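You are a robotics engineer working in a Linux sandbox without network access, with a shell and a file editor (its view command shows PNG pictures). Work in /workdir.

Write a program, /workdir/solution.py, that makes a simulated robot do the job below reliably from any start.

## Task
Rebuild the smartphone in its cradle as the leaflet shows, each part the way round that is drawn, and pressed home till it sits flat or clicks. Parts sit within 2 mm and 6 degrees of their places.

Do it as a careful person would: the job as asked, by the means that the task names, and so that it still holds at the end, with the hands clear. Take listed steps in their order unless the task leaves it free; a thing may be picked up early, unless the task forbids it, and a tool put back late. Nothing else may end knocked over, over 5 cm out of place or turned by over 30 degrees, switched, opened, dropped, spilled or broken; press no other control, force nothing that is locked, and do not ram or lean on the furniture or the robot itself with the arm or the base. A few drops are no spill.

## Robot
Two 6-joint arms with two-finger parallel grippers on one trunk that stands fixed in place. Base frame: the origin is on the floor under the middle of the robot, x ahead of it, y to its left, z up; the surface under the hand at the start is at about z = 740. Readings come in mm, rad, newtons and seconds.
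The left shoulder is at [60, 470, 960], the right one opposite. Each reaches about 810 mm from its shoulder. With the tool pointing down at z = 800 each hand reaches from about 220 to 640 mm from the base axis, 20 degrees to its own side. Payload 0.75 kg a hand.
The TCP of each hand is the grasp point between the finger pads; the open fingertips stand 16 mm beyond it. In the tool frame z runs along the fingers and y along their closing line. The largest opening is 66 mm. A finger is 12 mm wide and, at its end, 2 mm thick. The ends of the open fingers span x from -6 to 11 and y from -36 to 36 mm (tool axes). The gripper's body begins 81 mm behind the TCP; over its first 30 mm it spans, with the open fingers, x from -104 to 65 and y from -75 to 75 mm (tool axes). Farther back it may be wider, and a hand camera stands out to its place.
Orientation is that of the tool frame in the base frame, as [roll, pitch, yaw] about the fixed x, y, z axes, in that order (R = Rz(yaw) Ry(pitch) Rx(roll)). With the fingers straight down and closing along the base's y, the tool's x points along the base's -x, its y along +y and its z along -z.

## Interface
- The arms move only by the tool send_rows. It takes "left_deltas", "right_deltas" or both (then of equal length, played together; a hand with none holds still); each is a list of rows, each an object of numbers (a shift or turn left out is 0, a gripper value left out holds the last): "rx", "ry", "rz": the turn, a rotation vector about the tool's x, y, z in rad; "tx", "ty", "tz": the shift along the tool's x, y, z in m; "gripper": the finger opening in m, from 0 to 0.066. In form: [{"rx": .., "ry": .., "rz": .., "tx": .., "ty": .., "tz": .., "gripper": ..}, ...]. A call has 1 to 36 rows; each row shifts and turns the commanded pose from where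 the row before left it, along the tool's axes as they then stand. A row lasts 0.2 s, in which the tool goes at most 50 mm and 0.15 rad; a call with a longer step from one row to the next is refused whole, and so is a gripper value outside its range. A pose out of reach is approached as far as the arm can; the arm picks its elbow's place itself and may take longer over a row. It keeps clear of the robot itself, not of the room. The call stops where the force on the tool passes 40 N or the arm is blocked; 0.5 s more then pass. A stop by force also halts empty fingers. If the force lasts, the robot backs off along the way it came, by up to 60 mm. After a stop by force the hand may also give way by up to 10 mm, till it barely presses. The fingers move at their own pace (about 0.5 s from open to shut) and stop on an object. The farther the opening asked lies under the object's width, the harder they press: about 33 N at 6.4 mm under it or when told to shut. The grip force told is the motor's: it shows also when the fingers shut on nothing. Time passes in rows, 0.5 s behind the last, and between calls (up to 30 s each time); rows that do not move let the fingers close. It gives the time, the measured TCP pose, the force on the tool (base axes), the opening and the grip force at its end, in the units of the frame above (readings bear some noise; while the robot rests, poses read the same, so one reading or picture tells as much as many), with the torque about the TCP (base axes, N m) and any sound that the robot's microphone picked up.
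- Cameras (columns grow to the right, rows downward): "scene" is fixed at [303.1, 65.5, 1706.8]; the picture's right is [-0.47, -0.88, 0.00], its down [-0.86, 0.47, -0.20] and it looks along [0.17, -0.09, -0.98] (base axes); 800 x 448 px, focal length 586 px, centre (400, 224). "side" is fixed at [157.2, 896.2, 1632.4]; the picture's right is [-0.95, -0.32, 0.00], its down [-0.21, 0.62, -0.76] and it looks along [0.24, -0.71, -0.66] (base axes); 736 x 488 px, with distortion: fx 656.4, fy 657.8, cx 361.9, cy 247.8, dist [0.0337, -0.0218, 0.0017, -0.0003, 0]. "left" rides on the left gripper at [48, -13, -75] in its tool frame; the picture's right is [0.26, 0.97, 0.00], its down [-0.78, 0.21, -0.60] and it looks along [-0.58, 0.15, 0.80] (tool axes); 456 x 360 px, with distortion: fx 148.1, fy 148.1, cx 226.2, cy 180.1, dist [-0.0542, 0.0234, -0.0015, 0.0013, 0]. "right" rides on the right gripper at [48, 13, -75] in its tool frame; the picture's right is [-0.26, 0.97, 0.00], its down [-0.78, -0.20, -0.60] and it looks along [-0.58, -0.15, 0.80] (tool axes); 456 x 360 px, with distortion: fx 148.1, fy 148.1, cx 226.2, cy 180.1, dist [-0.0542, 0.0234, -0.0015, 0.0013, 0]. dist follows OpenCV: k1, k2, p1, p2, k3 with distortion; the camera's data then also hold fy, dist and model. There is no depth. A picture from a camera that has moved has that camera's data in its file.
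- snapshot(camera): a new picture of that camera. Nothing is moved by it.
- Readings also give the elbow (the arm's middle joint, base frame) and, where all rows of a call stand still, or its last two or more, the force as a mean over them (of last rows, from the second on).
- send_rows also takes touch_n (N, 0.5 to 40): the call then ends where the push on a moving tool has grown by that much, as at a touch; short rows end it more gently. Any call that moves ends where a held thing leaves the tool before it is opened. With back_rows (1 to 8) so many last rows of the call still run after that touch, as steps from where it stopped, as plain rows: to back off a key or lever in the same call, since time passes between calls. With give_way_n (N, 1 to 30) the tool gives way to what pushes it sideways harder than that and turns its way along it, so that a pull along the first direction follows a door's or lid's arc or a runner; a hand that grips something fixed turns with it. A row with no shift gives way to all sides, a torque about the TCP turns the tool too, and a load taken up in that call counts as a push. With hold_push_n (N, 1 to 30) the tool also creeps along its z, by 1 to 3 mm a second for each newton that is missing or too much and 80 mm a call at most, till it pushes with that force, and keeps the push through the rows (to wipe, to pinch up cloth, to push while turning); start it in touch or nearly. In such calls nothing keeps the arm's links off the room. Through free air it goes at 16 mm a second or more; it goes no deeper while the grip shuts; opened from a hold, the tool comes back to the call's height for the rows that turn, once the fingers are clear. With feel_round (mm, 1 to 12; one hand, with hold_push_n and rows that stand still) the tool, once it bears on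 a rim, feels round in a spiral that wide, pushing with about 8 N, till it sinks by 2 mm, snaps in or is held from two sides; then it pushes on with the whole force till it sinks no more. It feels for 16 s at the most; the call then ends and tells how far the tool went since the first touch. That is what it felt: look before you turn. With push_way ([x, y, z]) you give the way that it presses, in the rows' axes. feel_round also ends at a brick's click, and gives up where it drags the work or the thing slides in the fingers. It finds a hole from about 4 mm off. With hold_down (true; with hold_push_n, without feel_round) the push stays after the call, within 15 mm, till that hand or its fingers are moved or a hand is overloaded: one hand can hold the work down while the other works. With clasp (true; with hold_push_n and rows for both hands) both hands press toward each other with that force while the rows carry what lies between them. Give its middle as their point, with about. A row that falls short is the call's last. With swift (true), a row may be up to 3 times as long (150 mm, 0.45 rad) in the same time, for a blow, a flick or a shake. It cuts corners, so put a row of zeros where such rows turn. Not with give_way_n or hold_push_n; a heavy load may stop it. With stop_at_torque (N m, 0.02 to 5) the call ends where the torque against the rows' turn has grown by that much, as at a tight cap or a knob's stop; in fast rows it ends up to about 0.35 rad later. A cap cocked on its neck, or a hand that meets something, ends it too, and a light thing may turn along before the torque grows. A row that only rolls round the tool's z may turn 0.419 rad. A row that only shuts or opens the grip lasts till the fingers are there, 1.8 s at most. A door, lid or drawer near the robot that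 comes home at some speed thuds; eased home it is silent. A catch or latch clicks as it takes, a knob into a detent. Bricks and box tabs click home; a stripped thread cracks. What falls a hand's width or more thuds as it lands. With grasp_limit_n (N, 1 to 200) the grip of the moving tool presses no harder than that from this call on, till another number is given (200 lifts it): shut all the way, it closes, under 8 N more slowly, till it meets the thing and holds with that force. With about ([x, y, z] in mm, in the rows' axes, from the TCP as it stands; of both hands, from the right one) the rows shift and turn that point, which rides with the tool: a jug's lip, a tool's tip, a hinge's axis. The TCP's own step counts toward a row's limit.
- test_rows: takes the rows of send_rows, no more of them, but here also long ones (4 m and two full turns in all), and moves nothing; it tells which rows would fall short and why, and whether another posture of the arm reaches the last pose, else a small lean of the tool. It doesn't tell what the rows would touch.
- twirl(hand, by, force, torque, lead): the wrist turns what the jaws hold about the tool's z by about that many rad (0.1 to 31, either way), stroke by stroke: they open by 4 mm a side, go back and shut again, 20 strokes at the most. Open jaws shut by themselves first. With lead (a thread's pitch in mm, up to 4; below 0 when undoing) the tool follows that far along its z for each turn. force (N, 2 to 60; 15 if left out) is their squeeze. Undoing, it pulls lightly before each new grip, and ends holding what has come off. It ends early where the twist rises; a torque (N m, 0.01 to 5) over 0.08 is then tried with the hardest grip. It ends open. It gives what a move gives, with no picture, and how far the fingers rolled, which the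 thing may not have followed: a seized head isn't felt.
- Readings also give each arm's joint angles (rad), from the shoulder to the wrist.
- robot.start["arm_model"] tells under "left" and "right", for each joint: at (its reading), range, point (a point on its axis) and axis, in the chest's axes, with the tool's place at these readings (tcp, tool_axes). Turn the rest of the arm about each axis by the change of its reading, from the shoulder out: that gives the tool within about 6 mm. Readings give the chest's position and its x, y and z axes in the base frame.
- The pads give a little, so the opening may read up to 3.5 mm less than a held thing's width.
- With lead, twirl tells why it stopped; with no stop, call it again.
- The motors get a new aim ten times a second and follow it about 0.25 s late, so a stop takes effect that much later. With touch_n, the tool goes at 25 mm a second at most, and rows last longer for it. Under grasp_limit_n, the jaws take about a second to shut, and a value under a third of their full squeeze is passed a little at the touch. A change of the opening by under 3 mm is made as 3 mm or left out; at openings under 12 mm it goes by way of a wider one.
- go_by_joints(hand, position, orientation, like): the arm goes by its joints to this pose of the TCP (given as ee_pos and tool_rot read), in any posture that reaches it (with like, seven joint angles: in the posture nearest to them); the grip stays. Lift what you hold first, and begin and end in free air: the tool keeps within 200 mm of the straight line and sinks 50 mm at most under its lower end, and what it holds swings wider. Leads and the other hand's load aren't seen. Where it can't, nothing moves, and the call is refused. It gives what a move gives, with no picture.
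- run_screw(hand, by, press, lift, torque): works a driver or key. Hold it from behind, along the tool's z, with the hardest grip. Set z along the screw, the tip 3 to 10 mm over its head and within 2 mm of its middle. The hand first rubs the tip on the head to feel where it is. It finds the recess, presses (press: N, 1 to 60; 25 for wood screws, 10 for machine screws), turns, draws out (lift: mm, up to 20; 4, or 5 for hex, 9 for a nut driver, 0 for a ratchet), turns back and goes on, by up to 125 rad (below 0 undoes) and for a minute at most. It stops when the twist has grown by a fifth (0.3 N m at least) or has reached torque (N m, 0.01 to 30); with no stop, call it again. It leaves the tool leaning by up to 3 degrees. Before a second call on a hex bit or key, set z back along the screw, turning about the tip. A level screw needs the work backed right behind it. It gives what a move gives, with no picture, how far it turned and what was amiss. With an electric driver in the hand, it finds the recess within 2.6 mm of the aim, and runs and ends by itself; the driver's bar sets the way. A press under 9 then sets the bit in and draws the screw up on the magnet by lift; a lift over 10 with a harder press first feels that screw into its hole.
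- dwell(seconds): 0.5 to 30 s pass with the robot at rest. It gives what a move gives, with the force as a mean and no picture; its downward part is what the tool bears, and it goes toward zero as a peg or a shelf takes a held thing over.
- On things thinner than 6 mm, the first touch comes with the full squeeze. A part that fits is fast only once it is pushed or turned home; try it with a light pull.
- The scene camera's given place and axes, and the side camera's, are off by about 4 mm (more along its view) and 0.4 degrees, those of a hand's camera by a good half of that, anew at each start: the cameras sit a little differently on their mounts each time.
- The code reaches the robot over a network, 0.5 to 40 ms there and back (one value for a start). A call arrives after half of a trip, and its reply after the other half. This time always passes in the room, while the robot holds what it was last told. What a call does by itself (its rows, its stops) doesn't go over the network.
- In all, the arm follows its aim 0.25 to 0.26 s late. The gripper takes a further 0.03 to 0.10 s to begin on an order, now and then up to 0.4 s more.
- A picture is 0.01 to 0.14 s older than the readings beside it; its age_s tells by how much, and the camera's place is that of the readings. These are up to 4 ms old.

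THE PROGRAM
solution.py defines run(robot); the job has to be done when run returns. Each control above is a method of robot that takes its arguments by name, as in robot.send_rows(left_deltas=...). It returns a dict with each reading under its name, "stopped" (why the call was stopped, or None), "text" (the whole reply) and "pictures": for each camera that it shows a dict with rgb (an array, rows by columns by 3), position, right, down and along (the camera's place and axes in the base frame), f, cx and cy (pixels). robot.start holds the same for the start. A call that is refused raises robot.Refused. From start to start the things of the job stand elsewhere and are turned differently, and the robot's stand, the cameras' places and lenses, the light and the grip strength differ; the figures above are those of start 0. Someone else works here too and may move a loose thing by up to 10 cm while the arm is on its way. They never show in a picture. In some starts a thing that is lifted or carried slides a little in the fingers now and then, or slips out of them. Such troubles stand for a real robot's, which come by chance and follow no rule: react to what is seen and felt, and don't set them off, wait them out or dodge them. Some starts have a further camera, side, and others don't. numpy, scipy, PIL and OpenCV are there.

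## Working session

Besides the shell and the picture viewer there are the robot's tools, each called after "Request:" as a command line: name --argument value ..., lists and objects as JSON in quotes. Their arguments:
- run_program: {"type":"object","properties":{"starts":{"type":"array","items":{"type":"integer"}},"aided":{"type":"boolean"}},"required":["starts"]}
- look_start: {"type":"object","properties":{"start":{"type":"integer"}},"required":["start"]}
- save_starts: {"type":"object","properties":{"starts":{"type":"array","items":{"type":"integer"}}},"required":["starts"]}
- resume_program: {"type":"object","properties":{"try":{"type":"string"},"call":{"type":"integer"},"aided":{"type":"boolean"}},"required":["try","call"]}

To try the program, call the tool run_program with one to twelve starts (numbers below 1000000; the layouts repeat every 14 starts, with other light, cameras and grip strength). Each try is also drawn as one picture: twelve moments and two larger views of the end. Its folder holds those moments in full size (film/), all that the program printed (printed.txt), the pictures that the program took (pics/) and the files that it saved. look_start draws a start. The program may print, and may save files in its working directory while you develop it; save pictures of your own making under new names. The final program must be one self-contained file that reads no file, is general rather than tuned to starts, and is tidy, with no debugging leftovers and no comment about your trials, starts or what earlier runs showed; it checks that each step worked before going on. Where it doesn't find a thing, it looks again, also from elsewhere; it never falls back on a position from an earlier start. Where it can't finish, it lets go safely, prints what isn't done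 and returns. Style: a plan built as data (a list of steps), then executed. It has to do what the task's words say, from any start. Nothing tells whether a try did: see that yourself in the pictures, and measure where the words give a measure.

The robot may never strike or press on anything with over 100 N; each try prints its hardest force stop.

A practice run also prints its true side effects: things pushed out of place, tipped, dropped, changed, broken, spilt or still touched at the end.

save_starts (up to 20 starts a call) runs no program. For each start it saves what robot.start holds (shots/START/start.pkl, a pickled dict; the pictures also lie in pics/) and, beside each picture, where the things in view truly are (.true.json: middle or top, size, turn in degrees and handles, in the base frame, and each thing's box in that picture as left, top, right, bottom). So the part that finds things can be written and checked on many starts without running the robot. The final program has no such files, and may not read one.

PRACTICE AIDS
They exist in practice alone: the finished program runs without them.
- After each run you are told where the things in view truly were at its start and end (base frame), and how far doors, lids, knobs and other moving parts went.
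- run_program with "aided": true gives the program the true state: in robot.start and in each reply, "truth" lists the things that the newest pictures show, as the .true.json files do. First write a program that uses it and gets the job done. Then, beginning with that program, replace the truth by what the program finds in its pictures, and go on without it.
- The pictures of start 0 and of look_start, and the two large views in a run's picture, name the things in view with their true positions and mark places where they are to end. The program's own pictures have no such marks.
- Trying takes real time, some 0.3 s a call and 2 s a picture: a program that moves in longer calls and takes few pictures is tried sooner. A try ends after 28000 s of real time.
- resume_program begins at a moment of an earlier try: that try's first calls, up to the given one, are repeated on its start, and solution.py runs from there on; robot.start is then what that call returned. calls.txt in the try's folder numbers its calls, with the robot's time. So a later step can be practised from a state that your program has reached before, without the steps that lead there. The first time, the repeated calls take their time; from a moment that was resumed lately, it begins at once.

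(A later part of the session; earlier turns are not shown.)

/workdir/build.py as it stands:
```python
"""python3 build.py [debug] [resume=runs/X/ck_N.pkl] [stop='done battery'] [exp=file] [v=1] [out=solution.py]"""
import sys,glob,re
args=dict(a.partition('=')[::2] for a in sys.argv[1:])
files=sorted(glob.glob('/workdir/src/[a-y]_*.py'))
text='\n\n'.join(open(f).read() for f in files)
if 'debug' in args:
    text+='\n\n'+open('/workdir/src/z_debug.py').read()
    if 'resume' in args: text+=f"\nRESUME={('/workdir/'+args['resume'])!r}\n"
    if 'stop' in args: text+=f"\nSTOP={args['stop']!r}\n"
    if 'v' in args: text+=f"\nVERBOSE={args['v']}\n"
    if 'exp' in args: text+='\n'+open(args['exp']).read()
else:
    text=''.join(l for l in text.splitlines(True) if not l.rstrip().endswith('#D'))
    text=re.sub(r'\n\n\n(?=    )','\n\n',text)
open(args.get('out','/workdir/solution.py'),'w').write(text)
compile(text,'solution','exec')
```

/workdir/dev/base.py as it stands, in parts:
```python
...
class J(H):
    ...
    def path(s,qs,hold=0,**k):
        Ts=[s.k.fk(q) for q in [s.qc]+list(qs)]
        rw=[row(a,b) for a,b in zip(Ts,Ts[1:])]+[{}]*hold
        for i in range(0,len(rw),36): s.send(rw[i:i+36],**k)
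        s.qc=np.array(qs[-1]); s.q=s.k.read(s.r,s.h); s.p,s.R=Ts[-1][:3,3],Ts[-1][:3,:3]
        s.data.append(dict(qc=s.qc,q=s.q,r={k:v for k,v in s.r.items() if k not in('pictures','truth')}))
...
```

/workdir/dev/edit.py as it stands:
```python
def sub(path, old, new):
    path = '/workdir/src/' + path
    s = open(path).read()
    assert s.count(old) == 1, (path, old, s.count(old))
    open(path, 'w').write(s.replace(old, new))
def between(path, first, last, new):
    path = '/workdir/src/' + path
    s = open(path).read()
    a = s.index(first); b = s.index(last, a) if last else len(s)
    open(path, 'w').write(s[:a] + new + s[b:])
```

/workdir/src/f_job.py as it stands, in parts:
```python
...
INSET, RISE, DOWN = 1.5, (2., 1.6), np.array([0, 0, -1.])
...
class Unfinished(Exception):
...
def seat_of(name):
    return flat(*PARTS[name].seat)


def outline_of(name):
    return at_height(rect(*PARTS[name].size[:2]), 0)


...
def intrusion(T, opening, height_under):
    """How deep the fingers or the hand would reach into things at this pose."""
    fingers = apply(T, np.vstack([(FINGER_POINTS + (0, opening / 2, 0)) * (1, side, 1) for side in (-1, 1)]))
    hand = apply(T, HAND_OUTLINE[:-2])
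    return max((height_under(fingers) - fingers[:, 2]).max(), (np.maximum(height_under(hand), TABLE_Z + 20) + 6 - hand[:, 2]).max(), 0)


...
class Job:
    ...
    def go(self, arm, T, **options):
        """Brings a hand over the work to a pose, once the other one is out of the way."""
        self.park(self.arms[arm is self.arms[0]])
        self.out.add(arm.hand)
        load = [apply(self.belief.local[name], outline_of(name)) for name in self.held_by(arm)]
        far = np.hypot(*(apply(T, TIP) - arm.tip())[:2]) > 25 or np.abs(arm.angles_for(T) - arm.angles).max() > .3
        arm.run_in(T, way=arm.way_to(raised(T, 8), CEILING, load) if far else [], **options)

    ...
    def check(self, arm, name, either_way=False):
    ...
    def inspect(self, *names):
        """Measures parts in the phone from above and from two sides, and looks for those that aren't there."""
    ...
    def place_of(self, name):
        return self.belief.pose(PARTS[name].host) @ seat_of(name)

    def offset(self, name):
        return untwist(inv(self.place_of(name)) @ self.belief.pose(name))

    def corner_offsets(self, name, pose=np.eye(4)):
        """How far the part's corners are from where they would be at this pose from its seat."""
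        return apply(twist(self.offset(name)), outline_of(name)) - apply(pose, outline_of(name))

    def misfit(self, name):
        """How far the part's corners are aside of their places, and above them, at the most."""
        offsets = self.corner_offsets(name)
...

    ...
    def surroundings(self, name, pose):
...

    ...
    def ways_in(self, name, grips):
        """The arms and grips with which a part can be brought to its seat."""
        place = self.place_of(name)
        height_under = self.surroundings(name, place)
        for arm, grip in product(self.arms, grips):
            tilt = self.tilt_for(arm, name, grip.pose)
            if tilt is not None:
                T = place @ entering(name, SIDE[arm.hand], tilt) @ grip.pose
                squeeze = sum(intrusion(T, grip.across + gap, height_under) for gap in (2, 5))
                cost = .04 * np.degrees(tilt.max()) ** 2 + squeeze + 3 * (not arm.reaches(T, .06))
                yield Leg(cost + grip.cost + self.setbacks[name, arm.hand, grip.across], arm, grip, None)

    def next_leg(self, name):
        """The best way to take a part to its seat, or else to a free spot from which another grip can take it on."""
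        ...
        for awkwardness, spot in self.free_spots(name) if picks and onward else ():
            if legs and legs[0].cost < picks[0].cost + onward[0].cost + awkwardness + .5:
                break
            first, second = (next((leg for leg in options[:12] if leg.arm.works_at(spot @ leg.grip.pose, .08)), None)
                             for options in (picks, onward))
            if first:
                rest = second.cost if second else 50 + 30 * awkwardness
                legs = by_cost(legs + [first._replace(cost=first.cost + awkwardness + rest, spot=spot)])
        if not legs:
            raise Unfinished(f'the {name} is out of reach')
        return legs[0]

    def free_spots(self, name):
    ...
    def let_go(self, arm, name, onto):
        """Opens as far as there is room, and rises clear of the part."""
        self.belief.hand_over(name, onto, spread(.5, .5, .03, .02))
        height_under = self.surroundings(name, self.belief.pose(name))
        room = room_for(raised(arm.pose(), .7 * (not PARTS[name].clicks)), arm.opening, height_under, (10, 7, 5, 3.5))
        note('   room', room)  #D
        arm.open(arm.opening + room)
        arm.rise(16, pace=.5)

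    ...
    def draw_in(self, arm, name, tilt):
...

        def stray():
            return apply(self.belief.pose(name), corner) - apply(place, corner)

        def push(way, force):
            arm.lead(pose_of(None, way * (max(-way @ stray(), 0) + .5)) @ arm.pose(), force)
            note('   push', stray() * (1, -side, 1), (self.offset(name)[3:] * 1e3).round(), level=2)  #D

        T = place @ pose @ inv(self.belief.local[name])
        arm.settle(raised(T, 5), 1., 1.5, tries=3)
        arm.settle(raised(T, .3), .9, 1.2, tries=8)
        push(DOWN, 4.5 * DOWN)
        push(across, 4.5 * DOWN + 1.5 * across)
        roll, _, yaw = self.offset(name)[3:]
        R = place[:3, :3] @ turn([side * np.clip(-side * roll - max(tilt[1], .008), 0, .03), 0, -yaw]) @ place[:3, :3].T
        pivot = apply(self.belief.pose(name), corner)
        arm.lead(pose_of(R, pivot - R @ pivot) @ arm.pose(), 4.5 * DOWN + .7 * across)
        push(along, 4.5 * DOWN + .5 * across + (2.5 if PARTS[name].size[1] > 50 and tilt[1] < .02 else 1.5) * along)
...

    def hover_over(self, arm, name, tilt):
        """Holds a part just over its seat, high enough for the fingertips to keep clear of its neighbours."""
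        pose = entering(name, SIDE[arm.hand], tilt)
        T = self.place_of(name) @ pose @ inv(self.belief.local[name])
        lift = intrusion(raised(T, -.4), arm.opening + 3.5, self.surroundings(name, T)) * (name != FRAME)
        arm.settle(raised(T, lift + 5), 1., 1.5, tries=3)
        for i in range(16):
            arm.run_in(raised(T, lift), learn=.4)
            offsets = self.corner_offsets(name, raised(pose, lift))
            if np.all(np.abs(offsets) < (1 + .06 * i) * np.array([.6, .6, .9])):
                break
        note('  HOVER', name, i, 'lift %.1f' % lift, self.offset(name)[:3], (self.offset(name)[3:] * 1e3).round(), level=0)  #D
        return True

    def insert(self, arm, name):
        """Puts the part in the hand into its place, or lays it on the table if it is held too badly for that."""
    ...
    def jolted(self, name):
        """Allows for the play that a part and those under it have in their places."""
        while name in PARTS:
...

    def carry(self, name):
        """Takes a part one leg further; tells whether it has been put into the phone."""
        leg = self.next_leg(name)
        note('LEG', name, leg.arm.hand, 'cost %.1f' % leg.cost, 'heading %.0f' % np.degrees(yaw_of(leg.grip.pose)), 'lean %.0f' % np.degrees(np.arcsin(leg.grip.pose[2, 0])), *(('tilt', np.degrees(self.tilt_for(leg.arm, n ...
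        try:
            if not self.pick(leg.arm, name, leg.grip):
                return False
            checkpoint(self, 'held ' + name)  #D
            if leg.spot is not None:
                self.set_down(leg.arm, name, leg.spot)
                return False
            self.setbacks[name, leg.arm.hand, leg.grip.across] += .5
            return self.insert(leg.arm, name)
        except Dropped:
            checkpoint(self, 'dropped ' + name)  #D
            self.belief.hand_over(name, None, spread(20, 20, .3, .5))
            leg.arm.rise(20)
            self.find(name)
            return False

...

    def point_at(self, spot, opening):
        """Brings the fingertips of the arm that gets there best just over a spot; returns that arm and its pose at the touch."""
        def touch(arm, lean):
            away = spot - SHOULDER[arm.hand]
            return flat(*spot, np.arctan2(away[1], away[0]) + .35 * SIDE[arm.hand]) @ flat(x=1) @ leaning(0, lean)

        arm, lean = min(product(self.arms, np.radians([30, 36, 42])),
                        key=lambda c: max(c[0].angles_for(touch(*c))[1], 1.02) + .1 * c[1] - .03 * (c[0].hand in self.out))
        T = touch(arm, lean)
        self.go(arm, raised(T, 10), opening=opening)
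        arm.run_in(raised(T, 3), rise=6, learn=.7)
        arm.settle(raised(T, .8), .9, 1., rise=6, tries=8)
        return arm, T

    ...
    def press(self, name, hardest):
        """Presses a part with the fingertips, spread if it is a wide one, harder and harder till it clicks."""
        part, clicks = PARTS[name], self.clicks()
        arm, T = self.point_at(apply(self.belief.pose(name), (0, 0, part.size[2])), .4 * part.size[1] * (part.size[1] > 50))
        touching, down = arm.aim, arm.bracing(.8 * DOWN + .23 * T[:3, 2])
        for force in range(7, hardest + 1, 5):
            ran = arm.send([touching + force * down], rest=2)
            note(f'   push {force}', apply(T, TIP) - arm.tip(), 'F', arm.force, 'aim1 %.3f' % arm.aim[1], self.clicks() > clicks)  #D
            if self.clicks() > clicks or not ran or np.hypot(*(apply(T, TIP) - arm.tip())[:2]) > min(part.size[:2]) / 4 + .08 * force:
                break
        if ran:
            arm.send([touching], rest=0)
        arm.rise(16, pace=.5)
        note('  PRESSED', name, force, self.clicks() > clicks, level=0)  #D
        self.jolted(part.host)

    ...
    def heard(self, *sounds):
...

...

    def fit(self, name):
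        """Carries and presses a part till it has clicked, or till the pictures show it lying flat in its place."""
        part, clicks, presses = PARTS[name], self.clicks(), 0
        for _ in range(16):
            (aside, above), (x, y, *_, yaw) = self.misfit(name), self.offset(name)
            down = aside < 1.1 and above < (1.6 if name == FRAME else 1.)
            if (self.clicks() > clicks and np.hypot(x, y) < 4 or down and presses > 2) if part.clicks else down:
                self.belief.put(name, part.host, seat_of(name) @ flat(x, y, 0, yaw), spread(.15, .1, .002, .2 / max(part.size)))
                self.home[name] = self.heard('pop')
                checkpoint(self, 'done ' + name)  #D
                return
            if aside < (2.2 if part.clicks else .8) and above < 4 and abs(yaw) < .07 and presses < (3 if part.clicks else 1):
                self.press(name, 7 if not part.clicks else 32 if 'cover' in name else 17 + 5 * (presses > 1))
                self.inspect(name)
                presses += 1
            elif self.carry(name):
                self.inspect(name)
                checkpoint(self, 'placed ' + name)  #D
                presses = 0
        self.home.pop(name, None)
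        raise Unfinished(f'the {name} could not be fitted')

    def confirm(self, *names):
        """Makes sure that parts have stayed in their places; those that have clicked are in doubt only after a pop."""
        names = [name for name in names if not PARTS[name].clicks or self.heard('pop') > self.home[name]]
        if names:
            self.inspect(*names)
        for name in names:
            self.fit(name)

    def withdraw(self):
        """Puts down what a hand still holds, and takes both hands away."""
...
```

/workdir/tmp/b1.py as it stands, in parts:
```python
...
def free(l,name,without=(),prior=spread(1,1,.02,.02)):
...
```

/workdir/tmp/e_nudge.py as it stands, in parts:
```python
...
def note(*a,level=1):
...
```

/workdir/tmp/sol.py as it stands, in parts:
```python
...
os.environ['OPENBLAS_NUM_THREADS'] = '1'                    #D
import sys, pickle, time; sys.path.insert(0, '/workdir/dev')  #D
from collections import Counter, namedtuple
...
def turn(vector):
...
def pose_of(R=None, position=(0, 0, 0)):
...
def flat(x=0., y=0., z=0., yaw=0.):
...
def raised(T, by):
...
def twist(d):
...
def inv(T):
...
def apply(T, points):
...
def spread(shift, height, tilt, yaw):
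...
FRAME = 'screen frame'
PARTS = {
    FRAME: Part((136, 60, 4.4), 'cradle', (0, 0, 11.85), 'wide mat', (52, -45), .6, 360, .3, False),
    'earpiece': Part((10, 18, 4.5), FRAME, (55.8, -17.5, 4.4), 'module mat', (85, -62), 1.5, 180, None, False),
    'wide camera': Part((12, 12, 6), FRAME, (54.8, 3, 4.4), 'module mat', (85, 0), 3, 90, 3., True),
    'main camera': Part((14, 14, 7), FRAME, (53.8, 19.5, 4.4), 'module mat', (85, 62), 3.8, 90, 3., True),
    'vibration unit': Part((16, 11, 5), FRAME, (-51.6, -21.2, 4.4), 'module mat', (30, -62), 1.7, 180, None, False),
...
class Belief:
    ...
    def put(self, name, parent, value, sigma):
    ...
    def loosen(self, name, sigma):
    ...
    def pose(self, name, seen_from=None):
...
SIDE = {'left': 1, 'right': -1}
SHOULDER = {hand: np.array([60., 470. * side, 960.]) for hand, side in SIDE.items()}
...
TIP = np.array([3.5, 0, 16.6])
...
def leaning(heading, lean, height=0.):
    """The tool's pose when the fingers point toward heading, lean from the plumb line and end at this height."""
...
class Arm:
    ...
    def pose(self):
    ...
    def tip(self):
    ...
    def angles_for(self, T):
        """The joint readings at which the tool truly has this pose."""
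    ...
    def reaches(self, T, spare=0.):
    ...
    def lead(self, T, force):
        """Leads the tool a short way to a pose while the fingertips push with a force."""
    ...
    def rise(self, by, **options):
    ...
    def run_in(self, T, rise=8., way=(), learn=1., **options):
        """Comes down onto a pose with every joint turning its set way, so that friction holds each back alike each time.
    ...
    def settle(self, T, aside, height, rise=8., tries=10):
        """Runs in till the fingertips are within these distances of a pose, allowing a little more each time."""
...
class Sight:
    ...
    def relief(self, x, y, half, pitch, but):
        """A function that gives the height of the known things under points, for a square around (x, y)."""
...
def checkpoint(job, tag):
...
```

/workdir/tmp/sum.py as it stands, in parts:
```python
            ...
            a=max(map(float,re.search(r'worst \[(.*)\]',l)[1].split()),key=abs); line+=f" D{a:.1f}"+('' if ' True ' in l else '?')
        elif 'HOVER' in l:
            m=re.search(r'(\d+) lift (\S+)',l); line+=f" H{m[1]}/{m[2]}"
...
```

View /workdir/tmp/v.png

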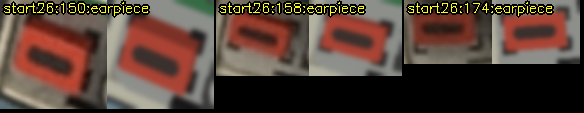

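```bash
cd /workdir; cat > tmp/ed.py <<'E'
import sys; sys.path.insert(0,'/workdir/dev')
from edit import *
F='f_job.py'
sub(F,"""                cost = .04 * np.degrees(tilt.max()) ** 2 + squeeze + 3 * (not arm.reaches(T, .06))
""","""                cost = .04 * np.degrees(tilt.max()) ** 2 + squeeze + 3 * (not arm.reaches(T, .06)) + 12 * (grip.across != width > 50)
""")
sub(F,"""        place = self.place_of(name)
        height_under = self.surroundings(name, place)
        for arm, grip in product(self.arms, grips):
""","""        place, width = self.place_of(name), PARTS[name].size[1]
        height_under = self.surroundings(name, place)
        for arm, grip in product(self.arms, grips):
""")
sub(F,"raised(arm.pose(), .7 * (not PARTS[name].clicks))","raised(arm.pose(), -1.5 if PARTS[name].clicks else .7)")
between(F,"    def point_at(self, spot, opening):","        touching, down = arm.aim,",'''    def pointing(self, spot):
        """The arm that gets to a spot best, and its pose with the fingertips on it."""
        def touch(arm, lean):
            away = spot - SHOULDER[arm.hand]
            return flat(*spot, np.arctan2(away[1], away[0]) + .35 * SIDE[arm.hand]) @ flat(x=1) @ leaning(0, lean)

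        arm, lean = min(product(self.arms, np.radians([30, 36, 42])),
                        key=lambda c: max(c[0].angles_for(touch(*c))[1], 1.02) + .1 * c[1] - .03 * (c[0].hand in self.out))
        return arm, touch(arm, lean)

    def nudge(self, name):
        """Pushes a part that lies a little off toward its place, from the side on which it stands out the most."""
        outline, here = outline_of(name), self.belief.pose(name)
        proud = (self.corner_offsets(name) * np.sign(outline))[:, :2]
        corner, axis = np.unravel_index(proud.argmax(), proud.shape)
        weights = (outline[:, axis] == outline[corner, axis]) * np.maximum(proud[:, axis], 0) ** 2
        handle = weights @ (outline - 4 * np.sign(outline) * (np.arange(3) != axis)) / weights.sum()
        outward = np.r_[here[:2, axis], 0] * np.sign(outline[corner, axis])
        arm, T = self.pointing(apply(here, handle + (0, 0, min(PARTS[name].size[2] / 2, 2))))
        height_under = self.sight.relief(*here[:2, 3], 180, .5, ())
        clear = min(np.arange(0, 9, .5), key=lambda back: intrusion(flat(*back * outward) @ T, 0, height_under) + .02 * back)
        start = flat(*(clear + 2) * outward) @ T
        self.go(arm, raised(start, 16), opening=0)
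        arm.settle(raised(start, 8), 1., 1.5, tries=4)
        arm.settle(start, 1., .6, rise=8, tries=8)
        note('  NUDGE', name, arm.hand, 'handle', handle[:2], 'out', outward, 'clear', clear, 'proud %.1f' % proud.max(), 'at', arm.tip() - apply(start, TIP), level=0)  #D
        arm.lead(flat(*(clear - proud.max() - .7) * outward) @ T, np.zeros(3))
        note('     went', arm.tip() - apply(start, TIP), level=0)  #D
        arm.rise(16, pace=.5)
        self.jolted(PARTS[name].host)

    def press(self, name, hardest):
        """Presses a part with the fingertips, spread if it is a wide one, harder and harder till it clicks."""
        part, clicks = PARTS[name], self.clicks()
        arm, T = self.pointing(apply(self.belief.pose(name), (0, 0, part.size[2])))
        self.go(arm, raised(T, 10), opening=.4 * part.size[1] * (part.size[1] > 50))
        arm.run_in(raised(T, 3), rise=6, learn=.7)
        arm.settle(raised(T, .8), .9, 1., rise=6, tries=8)
''')
E
cat dev/edit.py; python3 tmp/ed.py; sed -n '/def press/,/jolted/p' src/f_job.py; cat tmp/e_nudge.py
```

```text
def sub(path, old, new):
    path = '/workdir/src/' + path
    s = open(path).read()
    assert s.count(old) == 1, (path, old, s.count(old))
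    open(path, 'w').write(s.replace(old, new))
def between(path, first, last, new):
    path = '/workdir/src/' + path
    s = open(path).read()
    a = s.index(first); b = s.index(last, a) if last else len(s)
    open(path, 'w').write(s[:a] + new + s[b:])
    def press(self, name, hardest):
        """Presses a part with the fingertips, spread if it is a wide one, harder and harder till it clicks."""
        part, clicks = PARTS[name], self.clicks()
        arm, T = self.pointing(apply(self.belief.pose(name), (0, 0, part.size[2])))
        self.go(arm, raised(T, 10), opening=.4 * part.size[1] * (part.size[1] > 50))
        arm.run_in(raised(T, 3), rise=6, learn=.7)
        arm.settle(raised(T, .8), .9, 1., rise=6, tries=8)
        touching, down = arm.aim, arm.bracing(.8 * DOWN + .23 * T[:3, 2])
        for force in range(7, hardest + 1, 5):
            ran = arm.send([touching + force * down], rest=2)
            note(f'   push {force}', apply(T, TIP) - arm.tip(), 'F', arm.force, 'aim1 %.3f' % arm.aim[1], self.clicks() > clicks)  #D
            if self.clicks() > clicks or not ran or np.hypot(*(apply(T, TIP) - arm.tip())[:2]) > min(part.size[:2]) / 4 + .08 * force:
                break
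        if ran:
            arm.send([touching], rest=0)
        arm.rise(16, pace=.5)
        note('  PRESSED', name, force, self.clicks() > clicks, level=0)  #D
        self.jolted(part.host)
def experiment(job):
    for name in NAMES:
        job.inspect(name)
        for i in range(4):
            a,h=job.misfit(name)
            note('state',name,job.offset(name)*(1,1,1,1e3,1e3,1e3),np.array([a,h]),level=-1)
            if a<.9 and (h<1 or PARTS[name].clicks): break
            job.nudge(name); job.inspect(name)
VERBOSE=-1
_note=note
def note(*a,level=1):
    _note(*a,level=-1 if 'NUDGED' in str(a[0]) else level)
```

```bash
cd /workdir; sed -i "s/'NUDGED' in str(a\[0\])/('NUDGE' in str(a[0]) or 'went' in str(a[0]))/" tmp/e_nudge.py; (cat tmp/e_nudge.py; echo "NAMES=['main board']") > tmp/e1.py; python3 build.py debug resume=runs/043_start18/ck_331.pkl exp=tmp/e1.py
```

```text
(no output)
```

Request:
resume_program --try "043_start18" --call 331 --aided true

```text
start 18: the program ran to its end; ended at 549 s after 20 calls; force stops 0; side effects: none; picture: runs/045_start18/film.png
truly, at the start (base frame, mm): screen frame middle [570.0, 149.0, 756.0], turned -84.0 degrees; earpiece middle [553.0, -305.0, 755.0], turned -104.0 degrees; loudspeaker middle [530.0, -171.0, 756.0], turned -104.0 degrees; vibration unit middle [500.0, -292.0, 756.0], turned -104.0 degrees; main board middle [434.0, 136.0, 755.0], turned -84.0 degrees; flat battery pack middle [425.0, 226.0, 756.0], turned -84.0 degrees; main camera middle [583.0, -185.0, 756.0], turned -104.0 degrees; wide camera middle [568.0, -245.0, 756.0], turned -104.0 degrees; charging socket block middle [515.0, -232.0, 756.0], turned -104.0 degrees; chip shield middle [470.0, -184.0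, 754.0], turned -104.0 degrees; card reader middle [453.0, -252.0, 754.0], turned -104.0 degrees; board cover middle [417.0, -161.0, 754.0], turned -104.0 degrees; speaker cover middle [395.0, -248.0, 754.0], turned -104.0 degrees; back cover middle [534.0, 320.0, 748.0], turned 64.0 degrees; module mat middle [486.0, -224.0, 746.0], turned -104.0 degrees; wide parts mat middle [514.0, 189.0, 746.0], turned -84.0 degrees
truly, at the end (base frame, mm): screen frame middle [540.0, -5.0, 761.0], turned -90.0 degrees; earpiece middle [596.0, -22.0, 764.0], turned -90.0 degrees; loudspeaker middle [488.0, 11.0, 765.0], turned -90.0 degrees; vibration unit middle [488.0, -26.0, 765.0], turned -90.0 degrees; main board middle [571.0, -5.0, 764.0], turned -90.0 degrees; flat battery pack middle [425.0, 226.0, 756.0], turned -84.0 degrees; main camera middle [594.0, 15.0, 766.0], turned -92.0 degrees; wide camera middle [595.0, -2.0, 765.0], turned -91.0 degrees; charging socket block middle [488.0, -10.0, 765.0], turned -91.0 degrees; chip shield middle [470.0, -184.0, 754.0], turned -104.0 degrees; card reader middle [453.0, -252.0, 754.0], turned -104.0 degrees; board cover middle [417.0, -161.0, 754.0], turned -104.0 degrees; speaker cover middle [395.0, -248.0, 754.0], turned -104.0 degrees; back cover middle [534.0, 320.0, 748.0], turned 64.0 degrees; module mat middle [486.0, -224.0, 746.0], turned -104.0 degrees; leaflet middle [772.0, -34.0, 873.0], turned -89.0 degrees
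state main board [ -0.87  -0.33   0.75  -6.87  59.24 -21.81] [1.46 1.65]
  NUDGE main board right handle [-12.  -20.9] out [-1.    0.02 -0.  ] clear 1.0 proud 1.4 at [-0.19 -0.56 -0.19]
     went [ 2.05  2.09 -0.44]
state main board [ 0.04 -0.    0.13 -4.02 26.71 -2.44] [0.11 0.55]
END calls 351 pictures 6 cpu 3
```

```bash
cd /workdir; (cat tmp/e_nudge.py; echo "NAMES=['vibration unit']") > tmp/e1.py; ls runs/043_start27/ck_2* runs/043_start20/ck_2* runs/043_start24/ck_2*; python3 build.py debug resume=runs/043_start27/ck_249.pkl exp=tmp/e1.py
```

```text
runs/043_start20/ck_205.pkl
runs/043_start20/ck_221.pkl
runs/043_start20/ck_233.pkl
runs/043_start20/ck_239.pkl
runs/043_start20/ck_251.pkl
runs/043_start20/ck_26.pkl
runs/043_start20/ck_287.pkl
runs/043_start20/ck_297.pkl
runs/043_start24/ck_20.pkl
runs/043_start24/ck_208.pkl
runs/043_start24/ck_214.pkl
runs/043_start24/ck_225.pkl
runs/043_start24/ck_258.pkl
runs/043_start24/ck_268.pkl
runs/043_start24/ck_289.pkl
runs/043_start27/ck_208.pkl
runs/043_start27/ck_214.pkl
runs/043_start27/ck_22.pkl
runs/043_start27/ck_227.pkl
runs/043_start27/ck_249.pkl
runs/043_start27/ck_260.pkl
runs/043_start27/ck_281.pkl
runs/043_start27/ck_295.pkl
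```

Request:
resume_program --try "043_start27" --call 249 --aided true

```text
start 27: the program ran to its end; ended at 495 s after 60 calls; force stops 0; side effects: none; picture: runs/046_start27/film.png
truly, at the start (base frame, mm): screen frame middle [551.0, 245.0, 756.0], turned -99.0 degrees; earpiece middle [560.0, -238.0, 755.0], turned -93.0 degrees; loudspeaker middle [510.0, -111.0, 756.0], turned -93.0 degrees; vibration unit middle [505.0, -235.0, 756.0], turned -93.0 degrees; main board middle [415.0, 266.0, 755.0], turned -99.0 degrees; flat battery pack middle [429.0, 355.0, 756.0], turned -99.0 degrees; main camera middle [565.0, -114.0, 756.0], turned -93.0 degrees; wide camera middle [562.0, -176.0, 756.0], turned -93.0 degrees; charging socket block middle [507.0, -173.0, 756.0], turned -93.0 degrees; chip shield middle [454.0, -136.0, 754.0], turned -93.0 degrees; card reader middle [451.0, -206.0, 754.0], turned -93.0 degrees; board cover middle [398.0, -123.0, 754.0], turned -93.0 degrees; speaker cover middle [393.0, -213.0, 754.0], turned -93.0 degrees; back cover middle [602.0, 405.0, 748.0], turned 37.0 degrees; module mat middle [477.0, -172.0, 746.0], turned -93.0 degrees; wide plug middle [355.0, -458.0, 744.0], turned -90.0 degrees
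truly, at the end (base frame, mm): screen frame middle [540.0, 45.0, 761.0], turned -90.0 degrees; earpiece middle [596.0, 28.0, 764.0], turned -90.0 degrees; loudspeaker middle [510.0, -111.0, 756.0], turned -93.0 degrees; vibration unit middle [489.0, 24.0, 765.0], turned -90.0 degrees; main board middle [415.0, 266.0, 755.0], turned -99.0 degrees; flat battery pack middle [429.0, 355.0, 756.0], turned -99.0 degrees; main camera middle [594.0, 65.0, 766.0], turned -91.0 degrees; wide camera middle [595.0, 48.0, 765.0], turned -90.0 degrees; charging socket block middle [507.0, -173.0, 756.0], turned -93.0 degrees; chip shield middle [454.0, -136.0, 754.0], turned -93.0 degrees; card reader middle [451.0, -206.0, 754.0], turned -93.0 degrees; board cover middle [398.0, -123.0, 754.0], turned -93.0 degrees; speaker cover middle [393.0, -213.0, 754.0], turned -93.0 degrees; back cover middle [602.0, 405.0, 748.0], turned 37.0 degrees; module mat middle [477.0, -172.0, 746.0], turned -93.0 degrees; wide parts mat middle [506.0, 297.0, 746.0], turned -99.0 degrees
state vibration unit [  -2.81   -1.21    1.1   -35.48  107.04 -210.1 ] [4.17 2.18]
  NUDGE vibration unit right handle [-8.  -1.1] out [-0.97  0.22 -0.  ] clear 2.0 proud 3.7 at [-0.04  0.32  0.12]
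     went [5.61 1.03 2.92]
state vibration unit [  -1.66   -1.62    0.91  -18.72  117.2  -120.47] [2.62 1.97]
  NUDGE vibration unit right handle [ 3.57 -5.5 ] out [-0.12 -0.99 -0.  ] clear 2.0 proud 2.5 at [-0.46  0.74 -0.47]
     went [2.09 4.15 0.52]
state vibration unit [ -1.86   0.52   0.73 -40.61 122.13 -45.62] [2.16 1.93]
  NUDGE vibration unit right handle [-8.   -0.39] out [-0.99  0.06 -0.  ] clear 1.5 proud 2.0 at [-0.04  0.65  0.42]
     went [2.21 0.94 1.67]
state vibration unit [ -1.13   0.11   0.74 -27.27 127.68 -43.33] [1.43 1.92]
  NUDGE vibration unit right handle [-8.   -0.62] out [-0.99  0.05 -0.  ] clear 1.5 proud 1.3 at [-0.25  0.05 -0.45]
     went [2.49 4.27 4.36]
END calls 309 pictures 15 cpu 5
```

```bash
cd /workdir; python3 build.py debug resume=runs/043_start24/ck_258.pkl exp=tmp/e1.py
```

```text
(no output)
```

Request:
resume_program --try "043_start24" --call 258 --aided true

```text
start 24: the program ran to its end; ended at 441 s after 18 calls; force stops 0; side effects: none; picture: runs/047_start24/film.png
truly, at the start (base frame, mm): screen frame middle [549.0, 208.0, 756.0], turned -69.0 degrees; earpiece middle [535.0, -189.0, 755.0], turned -98.0 degrees; loudspeaker middle [499.0, -58.0, 756.0], turned -98.0 degrees; vibration unit middle [481.0, -181.0, 756.0], turned -98.0 degrees; main board middle [421.0, 159.0, 755.0], turned -69.0 degrees; flat battery pack middle [390.0, 244.0, 756.0], turned -69.0 degrees; main camera middle [553.0, -66.0, 756.0], turned -98.0 degrees; wide camera middle [544.0, -127.0, 756.0], turned -98.0 degrees; charging socket block middle [490.0, -120.0, 756.0], turned -98.0 degrees; chip shield middle [440.0, -77.0, 754.0], turned -98.0 degrees; card reader middle [430.0, -146.0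, 754.0], turned -98.0 degrees; board cover middle [386.0, -59.0, 754.0], turned -98.0 degrees; speaker cover middle [373.0, -148.0, 754.0], turned -98.0 degrees; back cover middle [519.0, 349.0, 750.0], turned -104.0 degrees; module mat middle [460.0, -115.0, 746.0], turned -98.0 degrees; wide parts mat middle [485.0, 232.0, 746.0], turned -69.0 degrees
truly, at the end (base frame, mm): screen frame middle [540.0, 45.0, 761.0], turned -90.0 degrees; earpiece middle [596.0, 27.0, 764.0], turned -91.0 degrees; loudspeaker middle [499.0, -58.0, 756.0], turned -98.0 degrees; vibration unit middle [488.0, 24.0, 765.0], turned -90.0 degrees; main board middle [421.0, 159.0, 755.0], turned -69.0 degrees; flat battery pack middle [390.0, 244.0, 756.0], turned -69.0 degrees; main camera middle [594.0, 65.0, 766.0], turned -91.0 degrees; wide camera middle [595.0, 48.0, 765.0], turned -89.0 degrees; charging socket block middle [490.0, -120.0, 756.0], turned -98.0 degrees; chip shield middle [440.0, -77.0, 754.0], turned -98.0 degrees; card reader middle [430.0, -146.0, 754.0], turned -98.0 degrees; board cover middle [386.0, -59.0, 754.0], turned -98.0 degrees; speaker cover middle [373.0, -148.0, 754.0], turned -98.0 degrees; back cover middle [519.0, 349.0, 750.0], turned -104.0 degrees; wide parts mat middle [485.0, 232.0, 746.0], turned -69.0 degrees; wide plug middle [355.0, -458.0, 744.0], turned -90.0 degrees
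state vibration unit [  0.08  -1.16   0.76 -99.97 -11.86 -57.43] [1.65 1.42]
  NUDGE vibration unit left handle [ 2.78 -5.5 ] out [-0.06 -0.99 -0.  ] clear 4.0 proud 1.6 at [ 0.59  0.21 -0.15]
     went [-2.6   4.17 -2.66]
state vibration unit [  0.02   0.13  -0.06 -14.57  15.46  11.07] [0.21 0.15]
END calls 276 pictures 6 cpu 1
```

```bash
cd /workdir; cat > tmp/ed.py <<'E'
import sys; sys.path.insert(0,'/workdir/dev')
from edit import *
F='f_job.py'
between(F,"        T = place @ pose @ inv(self.belief.local[name])\n        arm.settle(raised(T, 5)","    def hover_over",'''        def straighten(force):
            roll, _, yaw = self.offset(name)[3:]
            R = place[:3, :3] @ turn([side * np.clip(-side * roll - max(tilt[1], .008), 0, .03), 0, -yaw]) @ place[:3, :3].T
            pivot = apply(self.belief.pose(name), corner)
            arm.lead(pose_of(R, pivot - R @ pivot) @ arm.pose(), force)

        def between_brackets():
            self.jolted(FRAME)
            self.belief.loosen(name, spread(.8, .4, .015, .02))
            seen = self.check(arm, name)
            short = -np.sign(corner[:2]) * self.corner_offsets(name, pose @ flat(*INSET * np.sign(corner[:2])))[:, :2]
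            note('  DRAWN', name, seen, 'corner', (apply(twist(self.offset(name)), corner) - corner) * (1, -side, 1), (self.offset(name)[3:] * 1e3).round(), 'worst', np.array([short.min(), short.max()]), level=0)  #D
            return seen and short.min() > -.95 and short.max() < 1.15

        T = place @ pose @ inv(self.belief.local[name])
        arm.settle(raised(T, 5), 1., 1.5, tries=3)
        arm.settle(raised(T, .3), .9, 1.2, tries=8)
        push(DOWN, 4.5 * DOWN)
        push(across, 4.5 * DOWN + 1.5 * across)
        straighten(4.5 * DOWN + .7 * across)
        push(along, 4.5 * DOWN + .5 * across + (2.5 if PARTS[name].size[1] > 50 and tilt[1] < .02 else 1.5) * along)
        arm.lead(arm.pose(), 2 * DOWN)
        if between_brackets():
            return True
        if np.abs(stray()[:2]).max() > .8:
            return False
        straighten(2 * DOWN)
        return between_brackets()

''')
sub(F,'''        if not legs:
            raise Unfinished(f'the {name} is out of reach')
        return legs[0]
''','''        return legs[0] if legs else None
''')
sub(F,'''    def carry(self, name):
        """Takes a part one leg further; tells whether it has been put into the phone."""
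        leg = self.next_leg(name)
''','''    def carry(self, name, leg):
        """Takes a part one leg further; tells whether it has been put into the phone."""
''')
sub(F,'''from the side on which it stands out the most."""
''','''from the side on which it stands out the most.

        Tells whether there was room for the fingers there."""
''')
sub(F,'''        clear = min(np.arange(0, 9, .5), key=lambda back: intrusion(flat(*back * outward) @ T, 0, height_under) + .02 * back)
''','''        free = [back for back in np.arange(0, 9, .5)
                if max(intrusion(flat(*(back + more) * outward) @ T, 0, height_under) for more in (0, 1, 2)) < .4]
        if not free:
            return False
        clear = free[0]
''')
sub(F,'''        arm.rise(16, pace=.5)
        self.jolted(PARTS[name].host)

    def press''','''        arm.rise(16, pace=.5)
        self.jolted(PARTS[name].host)
        return True

    def press''')
between(F,"    def fit(self, name):","    def confirm(",'''    def fit(self, name):
        """Carries, nudges and presses a part till it has clicked, or till the pictures show it lying flat in its place."""
        part, clicks, presses, nudges = PARTS[name], self.clicks(), 0, 0
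        for _ in range(16):
            (aside, above), (x, y, *_, yaw) = self.misfit(name), self.offset(name)
            above -= .6 * (name == FRAME)
            down = above < 1 and aside < 1.9 - 1.6 * max(above - .5, 0)
            if (self.clicks() > clicks and np.hypot(x, y) < 4 or down and presses > 2) if part.clicks else down:
                self.belief.put(name, part.host, seat_of(name) @ flat(x, y, 0, yaw), spread(.15, .1, .002, .2 / max(part.size)))
                self.home[name] = self.heard('pop')
                checkpoint(self, 'done ' + name)  #D
                return
            if aside < (2.2 if part.clicks else .8) and above < 4 and abs(yaw) < .07 and presses < (3 if part.clicks else 1):
                self.press(name, 7 if not part.clicks else 32 if 'cover' in name else 17 + 5 * (presses > 1))
                presses += 1
            else:
                leg = self.next_leg(name)
                if above < 4 and aside < (8 if leg is None else 2.5 * (nudges < 2 and not part.clicks)) and self.nudge(name):
                    nudges += 1
                elif leg is None:
                    break
                elif self.carry(name, leg):
                    presses = nudges = 0
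                else:
                    continue
            self.inspect(name)
            checkpoint(self, 'placed ' + name)  #D
        self.home.pop(name, None)
        raise Unfinished(f'the {name} could not be fitted')

''')
E
python3 tmp/ed.py; sed -i "s/        elif 'HOVER' in l:/        elif 'NUDGE' in l: line+=' N'\n        elif 'HOVER' in l:/" tmp/sum.py; python3 build.py debug v=-1
```

```text
(no output)
```

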